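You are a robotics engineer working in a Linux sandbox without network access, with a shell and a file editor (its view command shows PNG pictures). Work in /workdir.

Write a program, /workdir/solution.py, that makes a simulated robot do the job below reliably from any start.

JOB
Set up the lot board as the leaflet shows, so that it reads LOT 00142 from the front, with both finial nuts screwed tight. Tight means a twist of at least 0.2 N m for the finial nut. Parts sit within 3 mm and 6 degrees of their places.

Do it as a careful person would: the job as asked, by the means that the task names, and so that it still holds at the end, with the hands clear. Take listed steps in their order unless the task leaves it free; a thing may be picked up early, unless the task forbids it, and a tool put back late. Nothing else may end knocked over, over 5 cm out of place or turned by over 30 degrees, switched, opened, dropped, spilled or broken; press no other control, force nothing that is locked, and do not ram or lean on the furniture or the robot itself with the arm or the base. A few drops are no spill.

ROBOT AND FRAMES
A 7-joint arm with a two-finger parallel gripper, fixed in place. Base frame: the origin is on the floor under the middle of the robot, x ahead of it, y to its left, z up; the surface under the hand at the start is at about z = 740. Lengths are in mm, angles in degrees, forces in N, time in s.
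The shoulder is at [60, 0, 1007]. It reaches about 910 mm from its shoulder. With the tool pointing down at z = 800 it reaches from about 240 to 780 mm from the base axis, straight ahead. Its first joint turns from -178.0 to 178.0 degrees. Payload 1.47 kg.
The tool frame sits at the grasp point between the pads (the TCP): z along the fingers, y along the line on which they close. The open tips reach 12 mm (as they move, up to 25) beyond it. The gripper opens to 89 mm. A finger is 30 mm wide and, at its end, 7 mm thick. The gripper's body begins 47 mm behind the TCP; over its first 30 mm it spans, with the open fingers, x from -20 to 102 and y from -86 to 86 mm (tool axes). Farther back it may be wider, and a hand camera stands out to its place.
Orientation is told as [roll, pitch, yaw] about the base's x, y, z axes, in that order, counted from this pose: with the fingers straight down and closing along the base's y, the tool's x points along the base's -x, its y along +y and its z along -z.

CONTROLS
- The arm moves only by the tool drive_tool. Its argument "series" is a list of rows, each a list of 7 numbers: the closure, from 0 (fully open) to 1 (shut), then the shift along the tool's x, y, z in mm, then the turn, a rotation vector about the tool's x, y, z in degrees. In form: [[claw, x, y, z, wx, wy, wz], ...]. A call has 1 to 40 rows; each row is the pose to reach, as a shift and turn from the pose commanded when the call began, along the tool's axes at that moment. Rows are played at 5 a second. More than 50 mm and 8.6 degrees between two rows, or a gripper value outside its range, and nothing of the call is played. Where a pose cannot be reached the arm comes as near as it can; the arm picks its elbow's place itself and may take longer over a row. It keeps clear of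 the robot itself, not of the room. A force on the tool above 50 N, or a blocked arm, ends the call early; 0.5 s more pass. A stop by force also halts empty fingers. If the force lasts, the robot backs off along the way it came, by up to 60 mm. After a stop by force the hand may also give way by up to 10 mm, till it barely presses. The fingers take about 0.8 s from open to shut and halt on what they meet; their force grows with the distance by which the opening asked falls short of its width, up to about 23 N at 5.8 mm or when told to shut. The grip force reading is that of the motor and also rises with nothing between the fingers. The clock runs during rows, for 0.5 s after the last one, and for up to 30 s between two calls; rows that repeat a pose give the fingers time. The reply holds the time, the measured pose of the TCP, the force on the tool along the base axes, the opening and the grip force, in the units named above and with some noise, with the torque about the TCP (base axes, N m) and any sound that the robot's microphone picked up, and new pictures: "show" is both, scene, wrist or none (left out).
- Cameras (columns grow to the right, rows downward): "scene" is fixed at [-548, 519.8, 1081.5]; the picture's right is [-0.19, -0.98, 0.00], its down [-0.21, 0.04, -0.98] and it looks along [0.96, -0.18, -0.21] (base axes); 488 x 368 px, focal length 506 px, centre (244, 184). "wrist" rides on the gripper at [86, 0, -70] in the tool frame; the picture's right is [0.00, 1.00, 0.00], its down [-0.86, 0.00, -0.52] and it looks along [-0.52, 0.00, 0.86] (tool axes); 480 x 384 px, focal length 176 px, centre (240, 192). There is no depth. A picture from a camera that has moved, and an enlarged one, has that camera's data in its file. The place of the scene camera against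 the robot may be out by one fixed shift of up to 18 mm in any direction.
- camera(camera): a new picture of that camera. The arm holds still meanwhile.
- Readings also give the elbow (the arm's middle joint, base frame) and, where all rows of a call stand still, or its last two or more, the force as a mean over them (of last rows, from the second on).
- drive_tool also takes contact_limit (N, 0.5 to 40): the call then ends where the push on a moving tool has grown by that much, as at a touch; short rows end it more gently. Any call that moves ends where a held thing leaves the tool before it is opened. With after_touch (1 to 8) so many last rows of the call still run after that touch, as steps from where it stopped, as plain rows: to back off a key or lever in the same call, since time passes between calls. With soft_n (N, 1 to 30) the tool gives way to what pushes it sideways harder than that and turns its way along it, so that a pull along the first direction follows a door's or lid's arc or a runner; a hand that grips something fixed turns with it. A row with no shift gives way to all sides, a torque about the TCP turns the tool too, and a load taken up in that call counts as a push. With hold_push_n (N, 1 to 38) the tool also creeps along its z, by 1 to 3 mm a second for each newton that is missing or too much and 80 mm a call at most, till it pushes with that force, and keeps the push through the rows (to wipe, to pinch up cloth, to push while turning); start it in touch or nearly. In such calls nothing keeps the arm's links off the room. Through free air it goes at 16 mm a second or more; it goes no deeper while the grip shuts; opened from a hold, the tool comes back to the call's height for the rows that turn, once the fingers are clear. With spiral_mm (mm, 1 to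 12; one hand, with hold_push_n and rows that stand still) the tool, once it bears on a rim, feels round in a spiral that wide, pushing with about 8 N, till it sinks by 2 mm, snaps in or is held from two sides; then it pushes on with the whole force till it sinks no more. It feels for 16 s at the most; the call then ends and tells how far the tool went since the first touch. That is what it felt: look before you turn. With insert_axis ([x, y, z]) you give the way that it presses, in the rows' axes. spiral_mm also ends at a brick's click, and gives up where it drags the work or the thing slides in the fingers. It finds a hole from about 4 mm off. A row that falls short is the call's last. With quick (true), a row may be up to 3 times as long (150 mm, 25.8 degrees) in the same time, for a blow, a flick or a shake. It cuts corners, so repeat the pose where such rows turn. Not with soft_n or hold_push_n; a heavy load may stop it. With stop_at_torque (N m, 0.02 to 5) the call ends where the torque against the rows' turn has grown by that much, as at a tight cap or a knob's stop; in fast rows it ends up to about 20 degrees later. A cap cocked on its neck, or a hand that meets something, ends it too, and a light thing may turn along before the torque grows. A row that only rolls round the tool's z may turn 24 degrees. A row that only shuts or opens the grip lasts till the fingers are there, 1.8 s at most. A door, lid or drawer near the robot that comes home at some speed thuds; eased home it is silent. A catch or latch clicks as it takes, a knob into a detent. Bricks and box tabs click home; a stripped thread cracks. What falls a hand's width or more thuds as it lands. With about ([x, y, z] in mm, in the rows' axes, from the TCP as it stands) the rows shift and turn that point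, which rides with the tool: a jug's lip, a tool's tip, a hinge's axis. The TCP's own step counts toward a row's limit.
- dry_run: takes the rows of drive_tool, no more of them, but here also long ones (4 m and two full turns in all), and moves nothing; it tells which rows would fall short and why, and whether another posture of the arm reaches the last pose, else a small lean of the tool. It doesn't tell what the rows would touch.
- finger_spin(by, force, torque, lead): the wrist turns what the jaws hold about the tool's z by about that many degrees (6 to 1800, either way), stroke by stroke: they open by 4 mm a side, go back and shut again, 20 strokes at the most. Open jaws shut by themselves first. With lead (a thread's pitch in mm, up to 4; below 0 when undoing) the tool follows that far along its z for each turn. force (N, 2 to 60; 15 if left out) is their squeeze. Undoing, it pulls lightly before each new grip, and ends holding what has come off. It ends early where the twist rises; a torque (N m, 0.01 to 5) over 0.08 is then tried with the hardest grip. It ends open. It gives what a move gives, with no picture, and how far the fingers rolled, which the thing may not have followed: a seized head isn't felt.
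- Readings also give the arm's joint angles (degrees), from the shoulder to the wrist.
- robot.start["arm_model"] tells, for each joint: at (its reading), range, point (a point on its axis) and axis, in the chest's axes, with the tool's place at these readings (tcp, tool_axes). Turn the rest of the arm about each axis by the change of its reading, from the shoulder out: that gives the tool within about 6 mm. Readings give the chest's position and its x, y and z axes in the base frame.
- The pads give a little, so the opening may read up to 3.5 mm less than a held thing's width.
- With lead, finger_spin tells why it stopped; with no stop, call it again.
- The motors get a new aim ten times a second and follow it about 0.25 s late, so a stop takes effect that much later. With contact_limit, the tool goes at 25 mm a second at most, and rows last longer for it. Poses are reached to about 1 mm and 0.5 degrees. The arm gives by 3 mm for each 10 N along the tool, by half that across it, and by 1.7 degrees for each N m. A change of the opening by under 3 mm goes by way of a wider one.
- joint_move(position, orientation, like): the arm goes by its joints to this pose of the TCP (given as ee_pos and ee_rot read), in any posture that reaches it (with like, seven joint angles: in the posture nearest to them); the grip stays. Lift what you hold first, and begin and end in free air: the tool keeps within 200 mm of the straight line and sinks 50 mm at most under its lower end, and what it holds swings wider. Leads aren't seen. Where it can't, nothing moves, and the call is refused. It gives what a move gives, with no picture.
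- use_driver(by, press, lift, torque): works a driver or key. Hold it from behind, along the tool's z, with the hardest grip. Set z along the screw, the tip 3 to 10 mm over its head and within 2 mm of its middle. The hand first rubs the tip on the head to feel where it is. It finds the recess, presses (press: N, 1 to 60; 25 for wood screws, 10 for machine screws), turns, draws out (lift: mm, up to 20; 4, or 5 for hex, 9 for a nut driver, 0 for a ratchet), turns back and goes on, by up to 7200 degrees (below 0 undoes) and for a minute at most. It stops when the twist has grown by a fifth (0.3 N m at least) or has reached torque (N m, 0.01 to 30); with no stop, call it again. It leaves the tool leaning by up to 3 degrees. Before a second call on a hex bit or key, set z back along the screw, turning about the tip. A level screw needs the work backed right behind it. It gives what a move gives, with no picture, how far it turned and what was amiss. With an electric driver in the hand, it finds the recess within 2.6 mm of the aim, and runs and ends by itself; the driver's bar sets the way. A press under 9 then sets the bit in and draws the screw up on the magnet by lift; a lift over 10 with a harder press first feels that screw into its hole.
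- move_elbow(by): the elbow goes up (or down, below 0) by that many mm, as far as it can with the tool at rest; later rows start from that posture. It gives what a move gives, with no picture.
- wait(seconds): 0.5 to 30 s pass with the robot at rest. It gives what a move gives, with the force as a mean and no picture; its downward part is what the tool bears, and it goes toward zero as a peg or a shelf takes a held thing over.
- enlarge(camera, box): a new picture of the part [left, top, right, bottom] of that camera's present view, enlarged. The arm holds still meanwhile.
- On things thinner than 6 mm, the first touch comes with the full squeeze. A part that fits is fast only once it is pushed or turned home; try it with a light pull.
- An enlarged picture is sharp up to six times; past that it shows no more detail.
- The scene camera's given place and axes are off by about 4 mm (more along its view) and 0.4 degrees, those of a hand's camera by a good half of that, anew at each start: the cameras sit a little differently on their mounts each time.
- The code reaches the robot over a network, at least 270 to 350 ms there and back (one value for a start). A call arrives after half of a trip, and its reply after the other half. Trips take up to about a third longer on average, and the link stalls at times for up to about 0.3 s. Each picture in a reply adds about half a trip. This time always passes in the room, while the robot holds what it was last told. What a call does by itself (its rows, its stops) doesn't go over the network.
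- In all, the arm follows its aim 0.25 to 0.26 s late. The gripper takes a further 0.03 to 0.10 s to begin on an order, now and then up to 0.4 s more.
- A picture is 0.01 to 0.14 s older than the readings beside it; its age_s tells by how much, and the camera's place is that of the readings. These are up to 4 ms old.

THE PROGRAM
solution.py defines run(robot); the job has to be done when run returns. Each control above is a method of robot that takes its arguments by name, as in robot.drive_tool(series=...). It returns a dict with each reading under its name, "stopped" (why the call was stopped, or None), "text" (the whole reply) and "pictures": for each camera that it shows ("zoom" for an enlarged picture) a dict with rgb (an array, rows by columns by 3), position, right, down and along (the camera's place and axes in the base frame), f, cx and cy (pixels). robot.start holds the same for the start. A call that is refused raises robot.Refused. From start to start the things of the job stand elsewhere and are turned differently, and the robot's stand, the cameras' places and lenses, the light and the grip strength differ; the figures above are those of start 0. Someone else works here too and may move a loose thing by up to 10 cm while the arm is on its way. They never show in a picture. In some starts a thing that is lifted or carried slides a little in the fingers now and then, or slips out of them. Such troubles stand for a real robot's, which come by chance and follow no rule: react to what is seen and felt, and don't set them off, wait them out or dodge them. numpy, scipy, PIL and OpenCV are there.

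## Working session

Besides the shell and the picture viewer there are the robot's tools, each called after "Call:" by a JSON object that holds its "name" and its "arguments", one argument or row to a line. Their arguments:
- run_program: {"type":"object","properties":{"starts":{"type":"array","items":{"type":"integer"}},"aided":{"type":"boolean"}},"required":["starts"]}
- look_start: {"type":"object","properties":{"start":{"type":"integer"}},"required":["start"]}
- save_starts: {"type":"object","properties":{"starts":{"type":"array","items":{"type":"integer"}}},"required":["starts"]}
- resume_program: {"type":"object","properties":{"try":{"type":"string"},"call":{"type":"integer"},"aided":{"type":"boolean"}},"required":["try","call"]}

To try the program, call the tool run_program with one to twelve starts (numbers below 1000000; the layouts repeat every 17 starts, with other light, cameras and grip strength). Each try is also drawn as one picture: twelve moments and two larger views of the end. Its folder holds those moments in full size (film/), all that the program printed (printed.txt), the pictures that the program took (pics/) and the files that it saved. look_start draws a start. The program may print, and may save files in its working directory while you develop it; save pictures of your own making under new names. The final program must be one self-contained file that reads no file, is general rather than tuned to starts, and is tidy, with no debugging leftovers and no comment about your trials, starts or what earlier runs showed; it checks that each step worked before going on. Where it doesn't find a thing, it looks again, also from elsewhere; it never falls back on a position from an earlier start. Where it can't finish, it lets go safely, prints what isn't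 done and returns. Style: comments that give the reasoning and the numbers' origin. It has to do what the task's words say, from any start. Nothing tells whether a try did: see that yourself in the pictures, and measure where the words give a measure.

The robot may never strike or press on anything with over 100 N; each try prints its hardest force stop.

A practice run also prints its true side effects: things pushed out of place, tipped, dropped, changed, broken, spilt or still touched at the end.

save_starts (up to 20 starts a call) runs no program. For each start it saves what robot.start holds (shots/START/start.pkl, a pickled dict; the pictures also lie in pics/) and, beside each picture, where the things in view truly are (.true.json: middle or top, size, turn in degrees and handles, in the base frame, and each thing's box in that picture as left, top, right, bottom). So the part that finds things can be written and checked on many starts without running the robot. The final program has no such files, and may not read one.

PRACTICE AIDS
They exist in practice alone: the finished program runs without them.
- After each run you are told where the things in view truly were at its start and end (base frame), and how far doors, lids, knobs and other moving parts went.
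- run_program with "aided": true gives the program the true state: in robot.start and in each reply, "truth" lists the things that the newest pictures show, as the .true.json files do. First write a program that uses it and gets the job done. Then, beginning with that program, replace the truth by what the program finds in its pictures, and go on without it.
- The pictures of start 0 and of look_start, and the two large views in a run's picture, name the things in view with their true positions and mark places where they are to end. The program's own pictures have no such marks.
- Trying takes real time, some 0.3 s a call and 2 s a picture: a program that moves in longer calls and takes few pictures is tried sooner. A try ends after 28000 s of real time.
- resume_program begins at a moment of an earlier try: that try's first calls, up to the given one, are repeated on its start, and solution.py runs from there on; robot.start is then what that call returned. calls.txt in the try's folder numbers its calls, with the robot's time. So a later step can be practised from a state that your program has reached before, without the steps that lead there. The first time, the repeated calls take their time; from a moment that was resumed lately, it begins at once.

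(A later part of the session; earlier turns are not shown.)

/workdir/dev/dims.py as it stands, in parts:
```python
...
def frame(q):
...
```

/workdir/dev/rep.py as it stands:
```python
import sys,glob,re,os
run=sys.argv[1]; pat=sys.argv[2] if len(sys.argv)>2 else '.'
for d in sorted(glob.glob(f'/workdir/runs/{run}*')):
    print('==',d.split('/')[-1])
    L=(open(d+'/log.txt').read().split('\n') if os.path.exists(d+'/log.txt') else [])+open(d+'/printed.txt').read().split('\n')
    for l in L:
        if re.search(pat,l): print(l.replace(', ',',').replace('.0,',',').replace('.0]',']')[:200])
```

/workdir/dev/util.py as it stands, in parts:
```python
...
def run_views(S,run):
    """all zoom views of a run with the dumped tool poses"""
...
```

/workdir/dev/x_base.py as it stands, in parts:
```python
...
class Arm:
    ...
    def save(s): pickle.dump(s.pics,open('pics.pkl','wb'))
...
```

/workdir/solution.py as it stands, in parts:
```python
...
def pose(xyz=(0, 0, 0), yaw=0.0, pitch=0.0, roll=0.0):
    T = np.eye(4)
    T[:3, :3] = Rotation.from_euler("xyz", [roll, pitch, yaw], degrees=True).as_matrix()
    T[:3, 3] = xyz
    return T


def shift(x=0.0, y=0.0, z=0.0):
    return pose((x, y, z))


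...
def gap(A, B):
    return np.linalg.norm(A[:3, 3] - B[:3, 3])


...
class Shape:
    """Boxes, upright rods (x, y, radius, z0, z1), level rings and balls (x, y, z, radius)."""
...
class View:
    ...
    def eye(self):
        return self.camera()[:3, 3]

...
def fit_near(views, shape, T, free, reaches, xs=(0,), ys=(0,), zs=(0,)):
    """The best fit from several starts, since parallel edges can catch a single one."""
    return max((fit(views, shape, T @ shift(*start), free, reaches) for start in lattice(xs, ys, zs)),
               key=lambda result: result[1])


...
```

Call:
{"name": "run_program", "arguments": {
  "starts": [57,58,59,60,61,62,63,64,65,66,67,68],
  "aided": true
}}

```text
start 57: the program ran to its end; ended at 964 s after 327 calls; force stops 0; side effects: none; picture: runs/019_start57/film.png
truly, at the start (base frame, mm): lot board frame middle [427.0, -126.0, 809.0], turned -93.0 degrees; number zero tile middle [459.0, 162.0, 782.0], turned -72.0 degrees; number zero tile middle [479.0, -551.0, 782.0], turned -114.0 degrees; number one tile middle [548.0, -397.0, 782.0], turned -114.0 degrees; number four tile middle [442.0, 215.0, 782.0], turned -72.0 degrees; number two tile middle [525.0, -449.0, 782.0], turned -114.0 degrees; header bar middle [264.0, -286.0, 754.0], turned -98.0 degrees; finial nut middle [321.0, 51.0, 757.0], turned 93.0 degrees; finial nut middle [357.0, -402.0, 757.0], turned 60.0 degrees; leaflet middle [703.0, -168.0, 873.0], turned -90.0 degrees; number nine tile middle [502.0, -500.0, 782.0], turned -114.0 degrees; tile holder middle [513.0, -474.0, 752.0], turned -114.0 degrees; number seven tile middle [476.0, 109.0, 782.0], turned -72.0 degrees
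truly, at the end (base frame, mm): lot board frame middle [426.0, -126.0, 809.0], turned -93.0 degrees; number zero tile middle [429.0, -75.0, 800.0], turned -93.0 degrees; number zero tile middle [432.0, -26.0, 800.0], turned -93.0 degrees; number one tile middle [426.0, -125.0, 800.0], turned -93.0 degrees; number four tile middle [423.0, -175.0, 800.0], turned -93.0 degrees; number two tile middle [421.0, -225.0, 800.0], turned -93.0 degrees; header bar middle [426.0, -126.0, 852.0], turned -93.0 degrees; finial nut middle [434.0, 16.0, 883.0], turned -35.0 degrees; finial nut middle [418.0, -268.0, 883.0], turned -167.0 degrees

start 58: the program ran to its end; ended at 1005 s after 364 calls; force stops 0; side effects: none; picture: runs/019_start58/film.png
truly, at the start (base frame, mm): lot board frame middle [334.0, 440.0, 809.0], turned -58.0 degrees; number zero tile middle [65.0, 629.0, 782.0], turned -13.0 degrees; number zero tile middle [537.0, 93.0, 782.0], turned -55.0 degrees; number one tile middle [439.0, 229.0, 782.0], turned -55.0 degrees; number four tile middle [11.0, 642.0, 782.0], turned -13.0 degrees; number two tile middle [472.0, 184.0, 782.0], turned -55.0 degrees; header bar middle [207.0, 403.0, 754.0], turned 133.0 degrees; finial nut middle [-1.0, 466.0, 757.0], turned -65.0 degrees; finial nut middle [337.0, 221.0, 757.0], turned 43.0 degrees; number seven tile middle [120.0, 616.0, 782.0], turned -13.0 degrees; leaflet middle [549.0, 521.0, 873.0], turned -41.0 degrees; tile holder middle [65.0, 629.0, 752.0], turned -13.0 degrees; tile holder middle [488.0, 161.0, 752.0], turned -55.0 degrees; number nine tile middle [504.0, 138.0, 782.0], turned -55.0 degrees
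truly, at the end (base frame, mm): lot board frame middle [334.0, 440.0, 809.0], turned -58.0 degrees; number zero tile middle [308.0, 483.0, 800.0], turned -58.0 degrees; number zero tile middle [282.0, 525.0, 800.0], turned -59.0 degrees; number one tile middle [334.0, 440.0, 800.0], turned -58.0 degrees; number four tile middle [360.0, 398.0, 800.0], turned -58.0 degrees; number two tile middle [386.0, 355.0, 800.0], turned -58.0 degrees; header bar middle [334.0, 439.0, 852.0], turned -58.0 degrees; finial nut middle [260.0, 561.0, 883.0], turned 133.0 degrees; finial nut middle [408.0, 319.0, 883.0], turned 133.0 degrees
Trying again: the arm fell short of a pose.
Trying again: the arm fell short of a pose.
Trying again: the arm fell short of a pose.
Trying again: a stud can't be made out.
Trying again: a stud can't be made out.

start 59: the program ran to its end; ended at 1074 s after 367 calls; force stops 0; side effects: none; picture: runs/019_start59/film.png
truly, at the start (base frame, mm): lot board frame middle [506.0, -123.0, 809.0], turned -89.0 degrees; number zero tile middle [469.0, 187.0, 782.0], turned -85.0 degrees; number zero tile middle [536.0, -525.0, 782.0], turned -69.0 degrees; number one tile middle [475.0, -369.0, 782.0], turned -69.0 degrees; number four tile middle [464.0, 243.0, 782.0], turned -85.0 degrees; number two tile middle [496.0, -421.0, 782.0], turned -69.0 degrees; header bar middle [383.0, -63.0, 754.0], turned 96.0 degrees; finial nut middle [329.0, 124.0, 757.0], turned -179.0 degrees; finial nut middle [290.0, -249.0, 757.0], turned -173.0 degrees; number seven tile middle [474.0, 131.0, 782.0], turned -85.0 degrees; tile holder middle [469.0, 187.0, 752.0], turned -85.0 degrees; gooseneck spout middle [594.0, 520.0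, 823.0], turned -90.0 degrees; spout holder middle [617.0, 520.0, 763.0], turned -90.0 degrees; side sprayer middle [500.0, 629.0, 799.0], turned -90.0 degrees
truly, at the end (base frame, mm): lot board frame middle [505.0, -123.0, 809.0], turned -89.0 degrees; number zero tile middle [504.0, -74.0, 800.0], turned -89.0 degrees; number zero tile middle [504.0, -24.0, 800.0], turned -89.0 degrees; number one tile middle [505.0, -123.0, 800.0], turned -89.0 degrees; number four tile middle [506.0, -173.0, 800.0], turned -89.0 degrees; number two tile middle [506.0, -224.0, 800.0], turned -89.0 degrees; header bar middle [505.0, -124.0, 852.0], turned -89.0 degrees; finial nut middle [503.0, 19.0, 883.0], turned 43.0 degrees; finial nut middle [507.0, -265.0, 883.0], turned -54.0 degrees
Trying again: the frame wasn't where it had been seen.
Trying again: the finial nut has moved.

start 60: the program ran to its end; ended at 249 s after 108 calls; force stops 0; side effects: none; picture: runs/019_start60/film.png
truly, at the start (base frame, mm): lot board frame middle [457.0, 414.0, 809.0], turned -41.0 degrees; number zero tile middle [193.0, 584.0, 782.0], turned -42.0 degrees; number zero tile middle [694.0, 100.0, 782.0], turned -64.0 degrees; number one tile middle [620.0, 251.0, 782.0], turned -64.0 degrees; number four tile middle [151.0, 622.0, 782.0], turned -42.0 degrees; number two tile middle [645.0, 200.0, 782.0], turned -64.0 degrees; header bar middle [341.0, 268.0, 754.0], turned -39.0 degrees; finial nut middle [246.0, 442.0, 757.0], turned 154.0 degrees; finial nut middle [489.0, 113.0, 757.0], turned 61.0 degrees; number nine tile middle [670.0, 150.0, 782.0], turned -64.0 degrees; tile holder middle [657.0, 175.0, 752.0], turned -64.0 degrees
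truly, at the end (base frame, mm): lot board frame middle [457.0, 414.0, 809.0], turned -41.0 degrees; number zero tile middle [193.0, 584.0, 782.0], turned -42.0 degrees; number zero tile middle [694.0, 100.0, 782.0], turned -64.0 degrees; number one tile middle [620.0, 251.0, 782.0], turned -64.0 degrees; number four tile middle [151.0, 622.0, 782.0], turned -42.0 degrees; number two tile middle [645.0, 200.0, 782.0], turned -64.0 degrees; header bar middle [341.0, 268.0, 754.0], turned -39.0 degrees; finial nut middle [246.0, 442.0, 757.0], turned 154.0 degrees; finial nut middle [489.0, 113.0, 757.0], turned 61.0 degrees
Trying again: the frame wasn't where it had been seen.
Trying again: the frame wasn't where it had been seen.
Trying again: the frame wasn't where it had been seen.
Trying again: the frame wasn't where it had been seen.
Trying again: the frame wasn't where it had been seen.
NOT DONE: a step has failed five times

start 61: the program ran to its end; ended at 223 s after 106 calls; force stops 0; side effects: none; picture: runs/019_start61/film.png
truly, at the start (base frame, mm): lot board frame middle [345.0, 434.0, 809.0], turned -61.0 degrees; number zero tile middle [110.0, 660.0, 782.0], turned -69.0 degrees; number zero tile middle [631.0, 111.0, 782.0], turned -68.0 degrees; number one tile middle [569.0, 267.0, 782.0], turned -68.0 degrees; number four tile middle [90.0, 713.0, 782.0], turned -69.0 degrees; number two tile middle [590.0, 215.0, 782.0], turned -68.0 degrees; header bar middle [247.0, 329.0, 754.0], turned 138.0 degrees; finial nut middle [87.0, 539.0, 757.0], turned -12.0 degrees; finial nut middle [437.0, 167.0, 757.0], turned 157.0 degrees; number seven tile middle [130.0, 608.0, 782.0], turned -69.0 degrees; tile holder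 middle [110.0, 660.0, 752.0], turned -69.0 degrees; leaflet middle [464.0, 654.0, 873.0], turned -36.0 degrees
truly, at the end (base frame, mm): lot board frame middle [345.0, 434.0, 809.0], turned -61.0 degrees; number zero tile middle [110.0, 660.0, 782.0], turned -69.0 degrees; number zero tile middle [631.0, 111.0, 782.0], turned -68.0 degrees; number one tile middle [569.0, 267.0, 782.0], turned -68.0 degrees; number four tile middle [90.0, 713.0, 782.0], turned -69.0 degrees; number two tile middle [590.0, 215.0, 782.0], turned -68.0 degrees; header bar middle [247.0, 329.0, 754.0], turned 138.0 degrees; finial nut middle [87.0, 539.0, 757.0], turned -12.0 degrees; finial nut middle [437.0, 167.0, 757.0], turned 157.0 degrees
Trying again: the frame wasn't where it had been seen.
Trying again: the frame wasn't where it had been seen.
Trying again: the frame wasn't where it had been seen.
Trying again: the frame wasn't where it had been seen.
Trying again: the frame wasn't where it had been seen.
NOT DONE: a step has failed five times

start 62: the program ran to its end; ended at 103 s after 42 calls; force stops 0; side effects: none; picture: runs/019_start62/film.png
truly, at the start (base frame, mm): lot board frame middle [370.0, 463.0, 809.0], turned -51.0 degrees; number zero tile middle [94.0, 663.0, 782.0], turned -29.0 degrees; number zero tile middle [662.0, 171.0, 782.0], turned -39.0 degrees; number one tile middle [532.0, 278.0, 782.0], turned -39.0 degrees; number four tile middle [45.0, 690.0, 782.0], turned -29.0 degrees; number two tile middle [575.0, 242.0, 782.0], turned -39.0 degrees; header bar middle [283.0, 366.0, 754.0], turned 125.0 degrees; finial nut middle [149.0, 387.0, 757.0], turned 91.0 degrees; finial nut middle [379.0, 169.0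, 757.0], turned -154.0 degrees; number seven tile middle [143.0, 636.0, 782.0], turned -29.0 degrees; tile holder middle [94.0, 663.0, 752.0], turned -29.0 degrees
truly, at the end (base frame, mm): lot board frame middle [370.0, 463.0, 809.0], turned -51.0 degrees; number zero tile middle [94.0, 663.0, 782.0], turned -29.0 degrees; number zero tile middle [435.0, 473.0, 754.0], turned 29.0 degrees; number one tile middle [532.0, 278.0, 782.0], turned -39.0 degrees; number four tile middle [45.0, 690.0, 782.0], turned -29.0 degrees; number two tile middle [575.0, 242.0, 782.0], turned -39.0 degrees; header bar middle [283.0, 366.0, 754.0], turned 125.0 degrees; finial nut middle [149.0, 387.0, 757.0], turned 91.0 degrees; finial nut middle [379.0, 169.0, 757.0], turned -154.0 degrees
Trying again: the tile 0 slipped out of the fingers.
NOT DONE: dropped

start 63: the program ran to its end; ended at 950 s after 317 calls; force stops 0; side effects: none; picture: runs/019_start63/film.png
truly, at the start (base frame, mm): lot board frame middle [408.0, 355.0, 809.0], turned -41.0 degrees; number zero tile middle [225.0, 579.0, 782.0], turned -35.0 degrees; number zero tile middle [690.0, 94.0, 782.0], turned -50.0 degrees; number one tile middle [582.0, 222.0, 782.0], turned -50.0 degrees; number four tile middle [179.0, 611.0, 782.0], turned -35.0 degrees; number two tile middle [618.0, 179.0, 782.0], turned -50.0 degrees; header bar middle [387.0, 216.0, 754.0], turned -43.0 degrees; finial nut middle [156.0, 458.0, 757.0], turned 59.0 degrees; finial nut middle [587.0, 102.0, 757.0], turned 132.0 degrees; number seven tile middle [271.0, 547.0, 782.0], turned -35.0 degrees; tile holder middle [225.0, 579.0, 752.0], turned -35.0 degrees
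truly, at the end (base frame, mm): lot board frame middle [408.0, 355.0, 809.0], turned -41.0 degrees; number zero tile middle [371.0, 387.0, 800.0], turned -41.0 degrees; number zero tile middle [332.0, 421.0, 800.0], turned -41.0 degrees; number one tile middle [407.0, 355.0, 800.0], turned -41.0 degrees; number four tile middle [445.0, 321.0, 800.0], turned -41.0 degrees; number two tile middle [483.0, 289.0, 800.0], turned -41.0 degrees; header bar middle [408.0, 355.0, 852.0], turned -41.0 degrees; finial nut middle [301.0, 448.0, 883.0], turned -71.0 degrees; finial nut middle [514.0, 261.0, 883.0], turned 29.0 degrees

start 64: the program ran to its end; ended at 1042 s after 355 calls; force stops 0; side effects: none; picture: runs/019_start64/film.png
truly, at the start (base frame, mm): lot board frame middle [444.0, 278.0, 809.0], turned 147.0 degrees; number zero tile middle [270.0, 548.0, 782.0], turned -33.0 degrees; number zero tile middle [711.0, -67.0, 782.0], turned -64.0 degrees; number one tile middle [636.0, 83.0, 782.0], turned -64.0 degrees; number four tile middle [223.0, 579.0, 782.0], turned -33.0 degrees; number two tile middle [661.0, 33.0, 782.0], turned -64.0 degrees; header bar middle [370.0, 119.0, 754.0], turned -40.0 degrees; finial nut middle [193.0, 320.0, 757.0], turned -129.0 degrees; finial nut middle [513.0, -41.0, 757.0], turned 109.0 degrees; number nine tile middle [686.0, -17.0, 782.0], turned -64.0 degrees; tile holder middle [674.0, 8.0, 752.0], turned -64.0 degrees
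truly, at the end (base frame, mm): lot board frame middle [444.0, 278.0, 809.0], turned 147.0 degrees; number zero tile middle [486.0, 251.0, 800.0], turned 147.0 degrees; number zero tile middle [528.0, 224.0, 800.0], turned 147.0 degrees; number one tile middle [444.0, 278.0, 800.0], turned 147.0 degrees; number four tile middle [402.0, 305.0, 800.0], turned 147.0 degrees; number two tile middle [359.0, 332.0, 800.0], turned 147.0 degrees; header bar middle [445.0, 278.0, 852.0], turned 147.0 degrees; finial nut middle [324.0, 354.0, 883.0], turned 108.0 degrees; finial nut middle [563.0, 201.0, 883.0], turned -120.0 degrees
Trying again: the arm can't reach its working posture: it found no way there; nothing moved.

start 65: the program ran to its end; ended at 1064 s after 373 calls; force stops 0; side effects: none; picture: runs/019_start65/film.png
truly, at the start (base frame, mm): lot board frame middle [408.0, 433.0, 809.0], turned -52.0 degrees; number zero tile middle [200.0, 628.0, 782.0], turned -62.0 degrees; number zero tile middle [692.0, 107.0, 782.0], turned -65.0 degrees; number one tile middle [621.0, 259.0, 782.0], turned -65.0 degrees; number four tile middle [174.0, 677.0, 782.0], turned -62.0 degrees; number two tile middle [644.0, 209.0, 782.0], turned -65.0 degrees; header bar middle [347.0, 322.0, 754.0], turned 129.0 degrees; finial nut middle [148.0, 522.0, 757.0], turned 111.0 degrees; finial nut middle [476.0, 140.0, 757.0], turned 62.0 degrees; number seven tile middle [227.0, 578.0, 782.0], turned -62.0 degrees; tile holder middle [200.0, 628.0, 752.0], turned -62.0 degrees; leaflet middle [573.0, 540.0, 873.0], turned -44.0 degrees
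truly, at the end (base frame, mm): lot board frame middle [408.0, 433.0, 809.0], turned -52.0 degrees; number zero tile middle [377.0, 472.0, 800.0], turned -52.0 degrees; number zero tile middle [346.0, 511.0, 800.0], turned -52.0 degrees; number one tile middle [408.0, 432.0, 800.0], turned -52.0 degrees; number four tile middle [439.0, 393.0, 800.0], turned -52.0 degrees; number two tile middle [470.0, 354.0, 800.0], turned -52.0 degrees; header bar middle [408.0, 433.0, 852.0], turned -52.0 degrees; finial nut middle [320.0, 544.0, 883.0], turned -121.0 degrees; finial nut middle [495.0, 321.0, 883.0], turned 146.0 degrees
Trying again: the header bar doesn't go over the studs.

start 66: the program ran to its end; ended at 109 s after 43 calls; force stops 0; side effects: none; picture: runs/019_start66/film.png
truly, at the start (base frame, mm): lot board frame middle [440.0, 326.0, 809.0], turned -36.0 degrees; number zero tile middle [179.0, 481.0, 782.0], turned -28.0 degrees; number zero tile middle [727.0, -2.0, 782.0], turned -37.0 degrees; number one tile middle [593.0, 100.0, 782.0], turned -37.0 degrees; number four tile middle [129.0, 507.0, 782.0], turned -28.0 degrees; number two tile middle [637.0, 66.0, 782.0], turned -37.0 degrees; header bar middle [334.0, 209.0, 754.0], turned -62.0 degrees; finial nut middle [138.0, 321.0, 757.0], turned 149.0 degrees; finial nut middle [447.0, 31.0, 757.0], turned 165.0 degrees; number nine tile middle [682.0, 32.0, 782.0], turned -37.0 degrees; tile holder middle [660.0, 49.0, 752.0], turned -37.0 degrees
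truly, at the end (base frame, mm): lot board frame middle [440.0, 326.0, 809.0], turned -36.0 degrees; number zero tile middle [179.0, 481.0, 782.0], turned -28.0 degrees; number zero tile middle [726.0, -1.0, 782.0], turned -38.0 degrees; number one tile middle [593.0, 100.0, 782.0], turned -37.0 degrees; number four tile middle [129.0, 507.0, 782.0], turned -28.0 degrees; number two tile middle [637.0, 66.0, 782.0], turned -37.0 degrees; header bar middle [334.0, 209.0, 754.0], turned -62.0 degrees; finial nut middle [138.0, 321.0, 757.0], turned 149.0 degrees; finial nut middle [447.0, 31.0, 757.0], turned 165.0 degrees
Trying again: the tile 0 slipped out of the fingers.
NOT DONE: dropped

start 67: the program ran to its end; ended at 761 s after 329 calls; force stops 0; side effects: none; picture: runs/019_start67/film.png
truly, at the start (base frame, mm): lot board frame middle [355.0, 469.0, 809.0], turned 132.0 degrees; number zero tile middle [172.0, 674.0, 782.0], turned -53.0 degrees; number zero tile middle [703.0, 216.0, 782.0], turned -15.0 degrees; number one tile middle [541.0, 260.0, 782.0], turned -15.0 degrees; number four tile middle [139.0, 719.0, 782.0], turned -53.0 degrees; number two tile middle [595.0, 245.0, 782.0], turned -15.0 degrees; header bar middle [267.0, 367.0, 754.0], turned -48.0 degrees; finial nut middle [97.0, 528.0, 757.0], turned 120.0 degrees; finial nut middle [482.0, 304.0, 757.0], turned 135.0 degrees; number nine tile middle [649.0, 231.0, 782.0], turned -15.0 degrees; tile holder middle [622.0, 238.0, 752.0], turned -15.0 degrees
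truly, at the end (base frame, mm): lot board frame middle [355.0, 469.0, 809.0], turned 132.0 degrees; number zero tile middle [389.0, 432.0, 800.0], turned 132.0 degrees; number zero tile middle [422.0, 395.0, 800.0], turned 132.0 degrees; number one tile middle [355.0, 469.0, 800.0], turned 132.0 degrees; number four tile middle [321.0, 506.0, 800.0], turned 132.0 degrees; number two tile middle [288.0, 543.0, 800.0], turned 132.0 degrees; header bar middle [356.0, 470.0, 852.0], turned 132.0 degrees; finial nut middle [97.0, 528.0, 757.0], turned 120.0 degrees; finial nut middle [482.0, 304.0, 757.0], turned 135.0 degrees
Trying again: the finial nut was in the fingers' way.
Trying again: the finial nut was in the fingers' way.
Trying again: the finial nut was in the fingers' way.
Trying again: the finial nut was in the fingers' way.
Trying again: the finial nut was in the fingers' way.
NOT DONE: a step has failed five times

start 68: the program ran to its end; ended at 783 s after 377 calls; force stops 0; side effects: none; picture: runs/019_start68/film.png
truly, at the start (base frame, mm): lot board frame middle [366.0, 342.0, 809.0], turned -50.0 degrees; number zero tile middle [120.0, 545.0, 782.0], turned -60.0 degrees; number zero tile middle [678.0, 37.0, 782.0], turned -39.0 degrees; number one tile middle [547.0, 143.0, 782.0], turned -39.0 degrees; number four tile middle [92.0, 593.0, 782.0], turned -60.0 degrees; number two tile middle [591.0, 108.0, 782.0], turned -39.0 degrees; header bar middle [310.0, 187.0, 754.0], turned 137.0 degrees; finial nut middle [170.0, 348.0, 757.0], turned 166.0 degrees; finial nut middle [516.0, 51.0, 757.0], turned 148.0 degrees; number nine tile middle [634.0, 73.0, 782.0], turned -39.0 degrees; tile holder middle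 [613.0, 90.0, 752.0], turned -39.0 degrees
truly, at the end (base frame, mm): lot board frame middle [299.0, 304.0, 809.0], turned 36.0 degrees; number zero tile middle [259.0, 274.0, 800.0], turned 36.0 degrees; number zero tile middle [218.0, 245.0, 800.0], turned 36.0 degrees; number one tile middle [300.0, 304.0, 800.0], turned 36.0 degrees; number four tile middle [340.0, 333.0, 800.0], turned 36.0 degrees; number two tile middle [380.0, 362.0, 800.0], turned 36.0 degrees; header bar middle [319.0, 282.0, 855.0], turned 48.0 degrees; finial nut middle [169.0, 348.0, 757.0], turned 163.0 degrees; finial nut middle [516.0, 51.0, 757.0], turned 148.0 degrees
Trying again: the frame wasn't where it had been seen.
Trying again: the header bar doesn't go over the studs.
Trying again: the header bar doesn't go over the studs.
Trying again: the header bar slipped out of the fingers.
NOT DONE: dropped
```

```bash
cd /workdir
python3 dev/rep.py 019_start68 'TROUB|STOP|frame|holes|studs|sight|lowered|aim|held head|stand|DROP|rooms' | tail -42 | cut -c1-190
```

```text
stand up [79.4,-12.8,-75.3,122,1.3,72.9,-130.6] 423.14
  sight False [-1.48,1.17] 1.0 0.0 [206.1,283.96]
  holes 284.17 [-1.56,0.01,0.47] true [-0.03,-0.26,0,0.13]
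  frame [366.77,342.45,740,-51.12] 0.84 [0.79,1.48,-0.8]
  held header bar -0.76 0.89 full [1.77,0.01,-0.86,0.86] 0.97 22.0 true [0.23,0.05,-0.5,0]
  aim [[-0.18,0.13],[-0.11,0.19]]
  lowered 33.07 [[-0.02,0.08],[-0.17,-0.01]] [0.3,-1.4,-1.9] [0.02,0.03,0]
  aim [[0.06,0.07]]
  lowered -0.67 [[-0.41,0.22]] [0.8,-0.6,0.8] [0.2,0.17,-0.02]
TROUBLE the header bar doesn't go over the studs [301.5,195.6,811.8,-43] 541.2
stand up [96.2,-11.5,-74.6,151.7,23.7,47,-132.5] 279.99
  sight True [-0.7,-3.33] 1.0 1.0 [274.6,451.44]
  sight True [-0.51,0.7] 1.0 1.0 [456.14,232.76]
  studs 284.22 [-0.6,-1.31,0.81]
  sight False [-1.12,-1.74] 0.97 0.0 [413.49,90.34]
stand up [88.4,-26.1,-79.7,122.1,-11.3,73.8,-119.7] 421.35
  sight False [-0.98,1.83] 1.0 0.0 [205.26,283.69]
  holes 284.16 [-1.05,0.04,0.72] true [-0.47,-0.42,0,-0.12]
  frame [366.86,342.56,740,-51.09] 0.8 [0.59,1.43,-0.79]
  held header bar -1.72 0.86 full [0.96,0.24,-0.33,1.16] 0.94 21.9 true [-0.73,-0.45,-0.45,0.5]
  aim [[-1.13,0.74],[-0.98,0.87]]
  lowered 33.13 [[-0.28,-0.91],[-0.15,-0.74]] [0.2,-0.7,-2.3] [0.01,-0.02,0.04]
  aim [[0.1,0.28]]
  lowered -0.6 [[-0.17,0.15]] [-0.7,-0.8,0.2] [-0.09,-0.05,0.05]
TROUBLE the header bar doesn't go over the studs [299.7,196.1,813.2,-42.9] 671.9
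  sight True [-0.51,-3.42] 1.0 1.0 [274.69,451.31]
  sight True [-0.58,0.46] 1.0 1.0 [456.04,232.8]
  studs 283.96 [-0.55,-1.48,0.78]
  sight False [-1.17,-1.11] 1.0 0.0 [413.17,89.84]
stand up [95.8,-45.8,-78.9,120.2,-28.6,80.5,-104.9] 423.85
  sight False [-1.25,1.48] 1.0 0.0 [205.38,283.33]
  holes 283.93 [-1.21,0.18,0.52] true [-0.93,-0.07,0,-0.04]
  frame [366.56,342.15,740,-51.02] 0.79 [0.7,0.98,-0.71]
  held header bar -0.67 0.9 full [1.65,0.1,-1.16,0.66] 0.96 22.1 true [-0.41,0.22,-0.12,0.35]
  aim [[-0.24,-0.06],[0.39,0.47]]
  lowered 27.17 [[1.19,-0.43],[0.98,-0.45]] [1.2,-0.3,0.3] [-0.05,0,0.01]
STOP stopped in row 32: the held thing left the tool; the commanded pose is now the measured one [322,222.1,959,-81.2] 0.0 774.0
DROP time_s: 774.0
TROUBLE the header bar slipped out of the fingers [322,222.1,959,-81.2] 774.0
Trying again: the frame wasn't where it had been seen.
Trying again: the header bar doesn't go over the studs.
Trying again: the header bar doesn't go over the studs.
```

View /workdir/runs/019_start68/film.png

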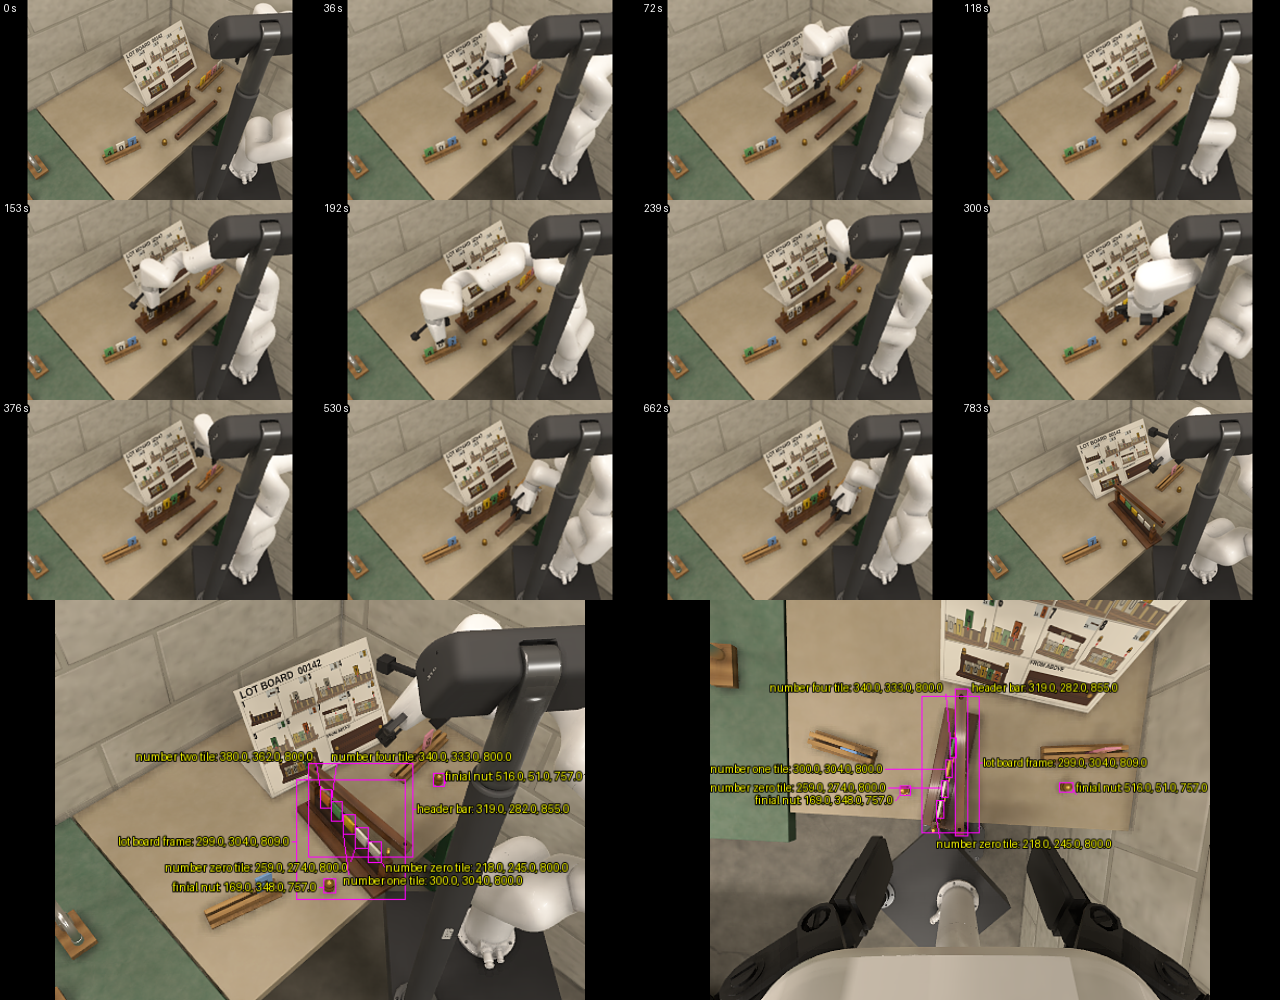

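```bash
cd /workdir && python3 dev/rep.py 019 '^calibrate' | awk '/==/{n=0; print; next} n++<3' | cut -c1-120; echo; python3 dev/rep.py 019_start65 'studs|holes|frame|lowered' | tail -14 | head -8| cut -c1-130; python3 dev/rep.py 019_start67 'finial|last look|STOP|grip fin' | tail -22 | head -8 | cut -c1-190;  python3 dev/rep.py 019_start58 'sight|TROUB|stand|frame|^out of|^joint ang' | tail -32 | cut -c1-170
```

```text
== 019_start57
calibrate 0 [426.69,-125.09,740,-92.87] 0.8 [-1.87,-3.21,-1.58,-0.26,-0.1,-0.23] 0.66
== 019_start58
calibrate 0 [334.46,439.73,740,-58.36] 0.82 [0.35,-2.23,-2.49,-0.39,-0.2,-0.24] 0.69
== 019_start59
calibrate 0 [505.36,-106.62,740,-88.94] 0.44 [0.01,-1.08,6.29,0.02,0.25,-0.41] 0.16
calibrate -5 [505.36,-106.65,740,-88.94] 0.44 [-0,-1.1,6.29,0.03,0.25,-0.4] 0.16
calibrate 5 [509.08,-103.56,740,-85.27] 0.31 [-8.76,-9.15,-7.58,-2.07,2.35,-3.73] 0.03
== 019_start60
calibrate 0 [457.16,413.51,740,-40.4] 0.75 [-1.49,-0.8,2.92,-0.19,0.21,-0.39] 0.45
calibrate -5 [456.66,413.91,740,-40.4] 0.8 [-1.48,-1.18,3.2,-0.32,0.2,-0.38] 0.46
calibrate 5 [465.7,417.53,740,-43.57] 0.36 [3.32,6.14,-0.12,0.82,-1.26,2.44] 0.04
== 019_start61
calibrate 0 [344.7,435.11,740,-61.53] 0.85 [1.4,-2.52,-1.26,-0.21,-0.21,0.2] 0.54
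calibrate -5 [344.7,435.11,740,-61.52] 0.85 [1.41,-2.53,-1.26,-0.21,-0.21,0.2] 0.54
calibrate 5 [344.7,435.13,740,-61.53] 0.84 [1.38,-2.45,-1.24,-0.2,-0.2,0.2] 0.54
== 019_start62
calibrate 0 [370.29,462.4,740,-51.27] 0.77 [-1.9,-0.22,-5.39,-0.09,-0.06,0.11] 0.76
== 019_start63
calibrate 0 [407.1,355.22,740,-41.12] 0.81 [-1.3,0.93,3.67,-0.02,0.27,-0.39] 0.61
== 019_start64
calibrate 0 [443.89,278.65,740,147.69] 0.75 [-0.08,-0.22,1.23,-0.17,0.11,-0.43] 0.83
== 019_start65
calibrate 0 [408.16,433.64,740,-51.86] 0.77 [0.6,-1.75,3.06,0.13,-0.13,-0.39] 0.84
== 019_start66
calibrate 0 [440.41,326.78,740,-36.13] 0.82 [-0.32,-1.03,5.35,-0.1,-0.24,0.41] 0.78
== 019_start67
calibrate 0 [354.56,467.97,740,132.26] 0.83 [-2.38,-0.17,-1.49,-0.22,-0.24,-0.13] 0.98
== 019_start68
calibrate 0 [375.76,329.27,740,-50.53] 0.4 [-0.58,-2.86,-0.39,0.16,0.2,0.05] 0.05
calibrate -5 [375.73,329.3,740,-50.53] 0.41 [-0.58,-2.97,-0.4,0.14,0.2,0.05] 0.05
calibrate 5 [374.44,330.97,740,-50.49] 0.32 [-0.65,-1.81,-0.8,-0.14,0.23,-0] 0.12

  holes 282.98 [-0.12,0.05,0.04] true [-0.28,0.64,0,0.21]
  frame [408.33,433.7,740,-51.93] 0.81 [-0.39,-0.05,-0.05]
  lowered 36.64 [[1.15,1.42],[-0.55,0.18]] [0.5,-0.4,-1.5] [0.03,-0.01,-0.03]
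  lowered 0.31 [[-0.27,-0.15]] [-0.3,-0.5,1.1] [0.03,0.06,0.13]
TROUBLE the header bar doesn't go over the studs [355.5,313.5,812.2,128.7] 479.5
  studs 283.96 [0.2,-0.12,-0.02]
  holes 283.46 [-0.52,0.13,0.03] true [-0.22,0.87,0,0.14]
  frame [408.36,433.48,740,-51.91] 0.76 [-0.39,-0.03,-0.01]
  last look 1.0 [-0.71,-0.5] [0.71,-0.5]
TROUBLE the finial nut was in the fingers' way [480,303.6,784,135] 617.9
found again finial nut
  grip finial nut [304.42,362.65,495.89,460.9,343.8,301.7] 152.54 roll 80.89 None
  measure finial nut [480.76,303.8,740,135] 0.83 1.0 [-0.55,-0.23,0] true [-0.74,-1.02,0,0]
  last look 1.0 [0.25,-0.13] [-0.25,-0.13]
TROUBLE the finial nut was in the fingers' way [480.2,305,784.2,135.3] 660.2
found again finial nut
TROUBLE the arm fell short of a pose [377.8,450.4,991.3,-57.5] 98.4
stand up [175.3,-47.2,-93.1,91.4,-46.9,86.2,-38.3] 526.94
joint angles: [175.6,-46.5,-92.7,89.9,-46.1,87.5,-38.4]
out of reach,approached as far as the arm can: row 1 (row 1: joint 1 at its end (1 is at the shoulder); short by 18.0 mm and 0.0 degrees)
  frame [334.68,439.34,740,-58.46] 0.75 [0.45,-0.03,-0.1]
  frame [334.43,439.08,740,-58.42] 0.83 [0.09,-0.34,0.04]
  frame [334.37,440.28,740,-58.33] 0.85 [-1.06,0.57,0.1]
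stand up [36.3,66.4,87.5,77.6,-51.7,82.1,-53.7] 568.51
  frame [334.38,439.14,740,-58.32] 0.81 [0.98,-0.59,0.01]
  frame [334.4,439.16,740,-58.28] 0.87 [-0.01,0.02,0.04]
  sight True [-0.47,0.8] 1.0 1.0 [260.17,560.77]
  sight True [5.45,3] 0.86 0.0 [414.48,315.32]
  frame [334.07,439.75,740,-58.3] 0.86 [-0.67,0.03,-0.02]
  sight True [5.33,2.62] 0.72 0.1 [413.72,315.78]
  frame [334.15,439.92,740,-58.31] 0.86 [-0.1,0.15,-0.01]
TROUBLE a stud can't be made out [376.4,369.8,1060.8,121.8] 426.1
  sight True [0.1,0.62] 1.0 1.0 [260.13,560.98]
  sight True [-0.71,0.92] 0.69 1.0 [409.15,320.18]
  frame [333.83,439.86,740,-58.32] 0.84 [-0.12,-0.3,-0.01]
  sight True [0.15,1.95] 0.64 1.0 [410.13,319.91]
  frame [334.12,439.78,740,-58.3] 0.85 [0.22,0.21,0.02]
TROUBLE a stud can't be made out [376.7,371.2,1060.4,121.77] 443.0
  sight True [0.15,0.53] 1.0 1.0 [260.04,560.74]
  sight True [-0.5,1.07] 0.81 1.0 [409.39,319.95]
  sight False [-0.52,0.68] 1.0 0.0 [304.33,297.98]
  sight False [-0.68,-0.03] 1.0 0.0 [110.35,505.2]
  frame [335.06,439.65,740,-58.58] 0.83 [0.78,-0.08,-0.39]
stand up [-60.3,-30.3,109,109.9,32,63,93.8] 465.93
  sight True [0.14,0.21] 1.0 1.0 [260.12,561.01]
  frame [334.31,440.03,740,-58.42] 0.99 [-0.08,-0.72,-0.23]
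  sight True [1.35,-1.05] 1.0 1.0 [408.86,318.57]
  frame [333.85,438.88,740,-58.05] 0.88 [0.22,-0.33,0.14]
```

```bash
cd /workdir && for s in 62 66; do grep -B4 -A13 '^DROP' runs/019_start$s/log.txt | grep -v 'chest\|elbow\|ft_t\|joint' | cut -c1-200; tail -4 runs/019_start$s/calls.txt; done; python3 dev/rep.py 01[689] 'held' | awk '/==/{s=$2; next} {z=($2=="tile"||$2=="header"||$2=="finial")?$4:0; if (z<-2.5) print s,$0}' | cut -c1-130; grep -B3 -A2 'working posture' runs/019_start64/log.txt | cut -c1-200
```

```text
rooms 1 [18.51, 38.0, 42.19, 42.19]
  last look 1.0 [0.04, -0.76] [-0.04, -0.76]
  gripped 5.8 [-0.45, -0.24, -0.5, 0.1, 0.3, -0.02]
STOP stopped in row 9: the held thing left the tool; the commanded pose is now the measured one [593.4, 312.1, 974.8, -42.91] 0.2 91.6
DROP time_s: 91.6
ee_pos: [593.4, 312.1, 974.8]
ee_rot: [0.5, 0.6, -42.9]
wrist_force: [-1.5, 2.5, 0.4]
gripper_width: 0.2
finger_force: 22.5
heard: thud
stopped in row 9: the held thing left the tool; the commanded pose is now the measured one
39 99.9 s drive_tool
40 100.1 s enlarge
41 102.3 s drive_tool
42 102.6 s enlarge
  measure tile 0 [727.18, -0.88, 746.0, -37.69] 1.0 1.0 [-1.26, 0.26, -0.0] true [0.54, -1.0, 0.0, 0.69]
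rooms 3 [11.46, 26.85, 26.85, 26.85]
  last look 1.0 [-0.75, -0.46] [0.75, -0.46]
  gripped 6.1 [0.24, 0.17, 0.0, 0.0, 0.1, -0.09]
DROP time_s: 93.4
ee_pos: [726.8, 0.9, 855.6]
ee_rot: [0.0, 0.0, -37.6]
wrist_force: [-0.9, -0.2, -0.9]
gripper_width: 0.1
finger_force: 21.1
TROUBLE the tile 0 slipped out of the fingers [726.8, 0.9, 855.6, -37.6] 93.4
rooms 2 [28.13, 28.38, 28.63, 28.88]
40 105.2 s drive_tool
41 105.6 s enlarge
42 108.7 s drive_tool
43 109.1 s enlarge
016_start43   held tile 0 -2.7 0.6 full [-1.29,0.35,5.61,-1.94] 0.71 6.1 true [0.17,-0.39,0.6,-0.4]
016_start54   held tile 4 -3.57 1.0 full [-0.73,-0.11,-2.73,0.65] 1.0 5.9 true [0.88,0.01,-2.89,0.74]
018_start56   held tile 4 -2.56 0.69 full [1.5,0.02,-1.23,0.86] 1.0 6.0 true [1.47,-0.2,-0.5,-0.1]
019_start64   held tile 0 -3.55 0.77 full [-0.47,-0.37,-2.39,-0.23] 0.71 6.1 true [1.09,-0.03,0,0.3]
019_start64   held tile 0 -2.61 0.68 full [3.11,-0.58,-1.23,-5.42] 0.76 5.9 true [0.43,0.27,0.5,0.3]
019_start64   held tile 4 -12.8 0.63 full [-1.11,-0.25,-9.66,-1.77] 0.72 6.1 true [1.07,0.23,0.3,-0]
019_start68   held tile 0 -4.0 0.78 full [-2.27,-0.81,0.83,-1.42] 0.71 6.1 true [-0.29,-0.18,-3.7,-0.2]
ink 0.12 False
  grip tile 1 [44.86, 2.03, 2.41, 2.48, 3.19, 3.25] 2.03 roll 71.32 -111.65
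stand up [103.4, 20.4, -107.6, 130.6, 11.0, 42.7, 34.7] 384.28
TROUBLE the arm can't reach its working posture: it found no way there; nothing moved [358.1, -25.0, 1173.4, 135.07] 223.5
stand up [132.8, 51.1, -153.7, 122.0, 14.6, 88.1, 19.9] 420.82
 holder [673.41, 10.47, 740.0, 117.02] 0.67 [('9', -28), ('2', 28), ('1', 83)]
```

```bash
cd /workdir && ls runs/019_start62/film | tail -5; python3 - <<'E'
import sys; sys.path.insert(0,'dev')
import solution as S, util, numpy as np, glob
from PIL import Image
V=util.run_views(S,'019_start58')
ims=[v.rgb for v in V if abs(v.tool[2,3]-1061)<4 and v.f>900][:6]
fs=sorted(glob.glob('runs/019_start62/film/*'))
print(len(ims),fs[-3:])
row=np.hstack([np.array(Image.fromarray(i[112:272,160:320]).resize((240,240),Image.BICUBIC)) for i in ims[:5]])
end=[np.array(Image.open(f).convert('RGB').resize((600,450))) for f in fs[-2:]]
Image.fromarray(np.vstack([row,np.hstack(end)])).save('tmp/a.png')
E
```

```text
07_75s.png
08_80s.png
09_92s.png
10_100s.png
11_103s.png
6 ['runs/019_start62/film/09_92s.png', 'runs/019_start62/film/10_100s.png', 'runs/019_start62/film/11_103s.png']
```

View /workdir/tmp/a.png

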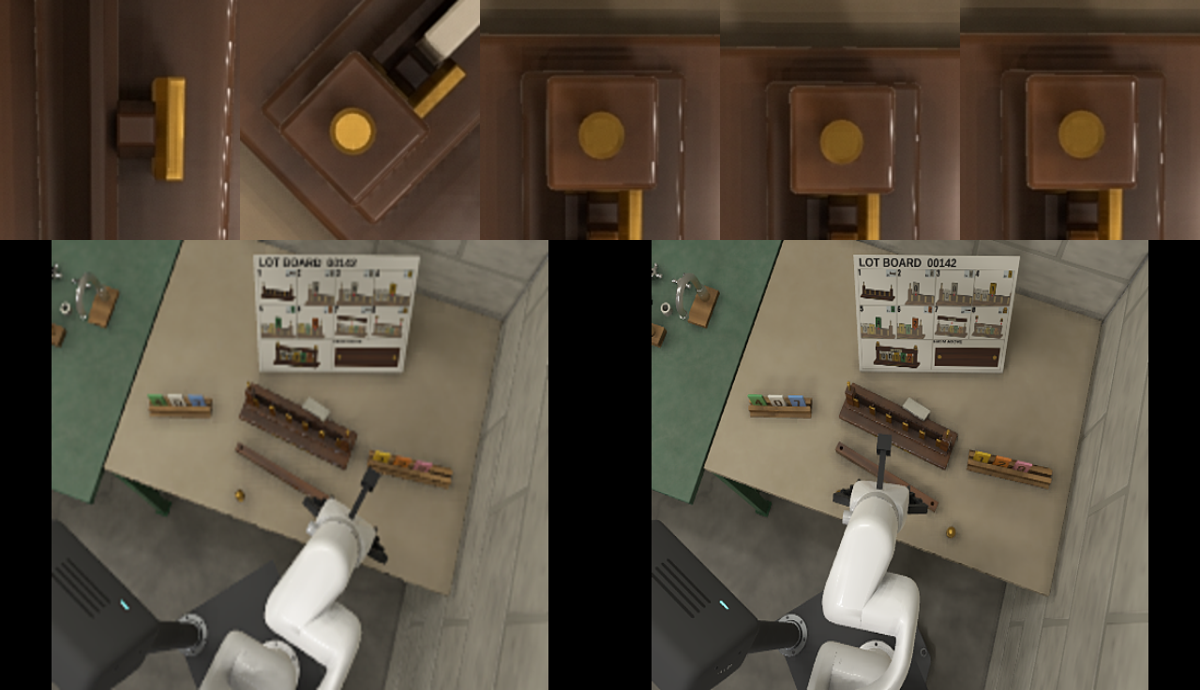

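```bash
cd /workdir
cat > dev/t8.py <<'E'
import sys; sys.path.insert(0,'/workdir/dev'); sys.path.insert(0,'/workdir')
import solution as S, util, numpy as np, glob, os
from multiprocessing import Pool
def one(r):
    V=util.run_views(S,r); out=[]
    for v in V:
        fr=[t for t in v.e['truth'] or [] if 'frame' in t['name']]
        if not fr or v.e['load']: continue
        F=S.pose((*fr[0]['centre'][:2],740),fr[0]['yaw'])
        for x in (-142,142):
            top=F@S.shift(x,0,139)
            d=v.eye()-top[:3,3]
            if np.hypot(*d[:2])<14 and 260<d[2]<290 and v.f>900:
                res=[]
                for sh in (S.STUD,S.Shape(rings=[(0,0,-1,3.9)])):
                    T,s=S.fit_near([v],sh,top,S.UPRIGHT,(2,1.5,1,0.7),(-3,0,3),(-3,0,3)); res.append((T,s))
                out.append('%.2f %.2f d%.2f'%(res[0][1],res[1][1],S.gap(res[0][0],res[1][0])))
    return r+' '+' | '.join(out)
if __name__=='__main__':
    rs=[os.path.basename(d) for d in sorted(glob.glob('/workdir/runs/01[89]_*'))]
    for l in Pool(8).map(one,rs): print(l)
E
python3 dev/t8.py; nproc
```

```text
018_start45 1.00 1.00 d0.37 | 0.83 1.00 d5.60 | 1.00 1.00 d1.48 | 1.00 1.00 d1.27
018_start48 1.00 0.88 d0.36 | 1.00 1.00 d0.41 | 1.00 1.00 d1.38 | 1.00 1.00 d1.00
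018_start55 1.00 1.00 d0.42 | 1.00 1.00 d0.29 | 1.00 1.00 d0.77 | 1.00 1.00 d1.02
018_start56 1.00 1.00 d0.37 | 1.00 1.00 d0.31 | 1.00 1.00 d0.88 | 1.00 1.00 d0.61
019_start57 1.00 1.00 d0.24 | 1.00 0.97 d0.39 | 1.00 1.00 d1.34 | 1.00 1.00 d1.24
019_start58 1.00 1.00 d0.34 | 0.75 1.00 d1.57 | 0.61 1.00 d1.25 | 0.75 1.00 d1.05 | 0.61 1.00 d1.54 | 1.00 1.00 d0.32 | 0.72 1.00 d1.54 | 0.71 1.00 d1.05 | 0.64 1.00 d1.32 | 0.75 1.00 d1.50 | 1.00 1.00 d0.31 | 0.75 1.00 d1.05 | 1.00 1.00 d0.78 | 1.00 1.00 d0.74
019_start59 1.00 1.00 d0.40 | 1.00 1.00 d0.95 | 1.00 1.00 d0.62 | 1.00 1.00 d0.24 | 1.00 1.00 d1.01
019_start60 
019_start61 
019_start62 
019_start63 1.00 1.00 d0.43 | 1.00 1.00 d0.38 | 1.00 1.00 d0.40 | 1.00 1.00 d0.27
019_start64 1.00 1.00 d0.71 | 1.00 1.00 d0.21 | 1.00 1.00 d1.03 | 1.00 1.00 d0.29
019_start65 1.00 1.00 d0.27 | 1.00 1.00 d0.26 | 1.00 1.00 d0.28 | 1.00 1.00 d0.29 | 1.00 1.00 d0.95 | 1.00 1.00 d0.97
019_start66 
019_start67 1.00 1.00 d0.29 | 1.00 1.00 d0.30 | 1.00 1.00 d0.87 | 1.00 1.00 d0.90 | 1.00 1.00 d0.91 | 1.00 1.00 d0.81 | 1.00 1.00 d1.06
019_start68 1.00 1.00 d0.33 | 1.00 1.00 d0.25 | 1.00 1.00 d0.29 | 1.00 1.00 d0.25 | 1.00 1.00 d0.38 | 0.86 1.00 d0.83
2
```

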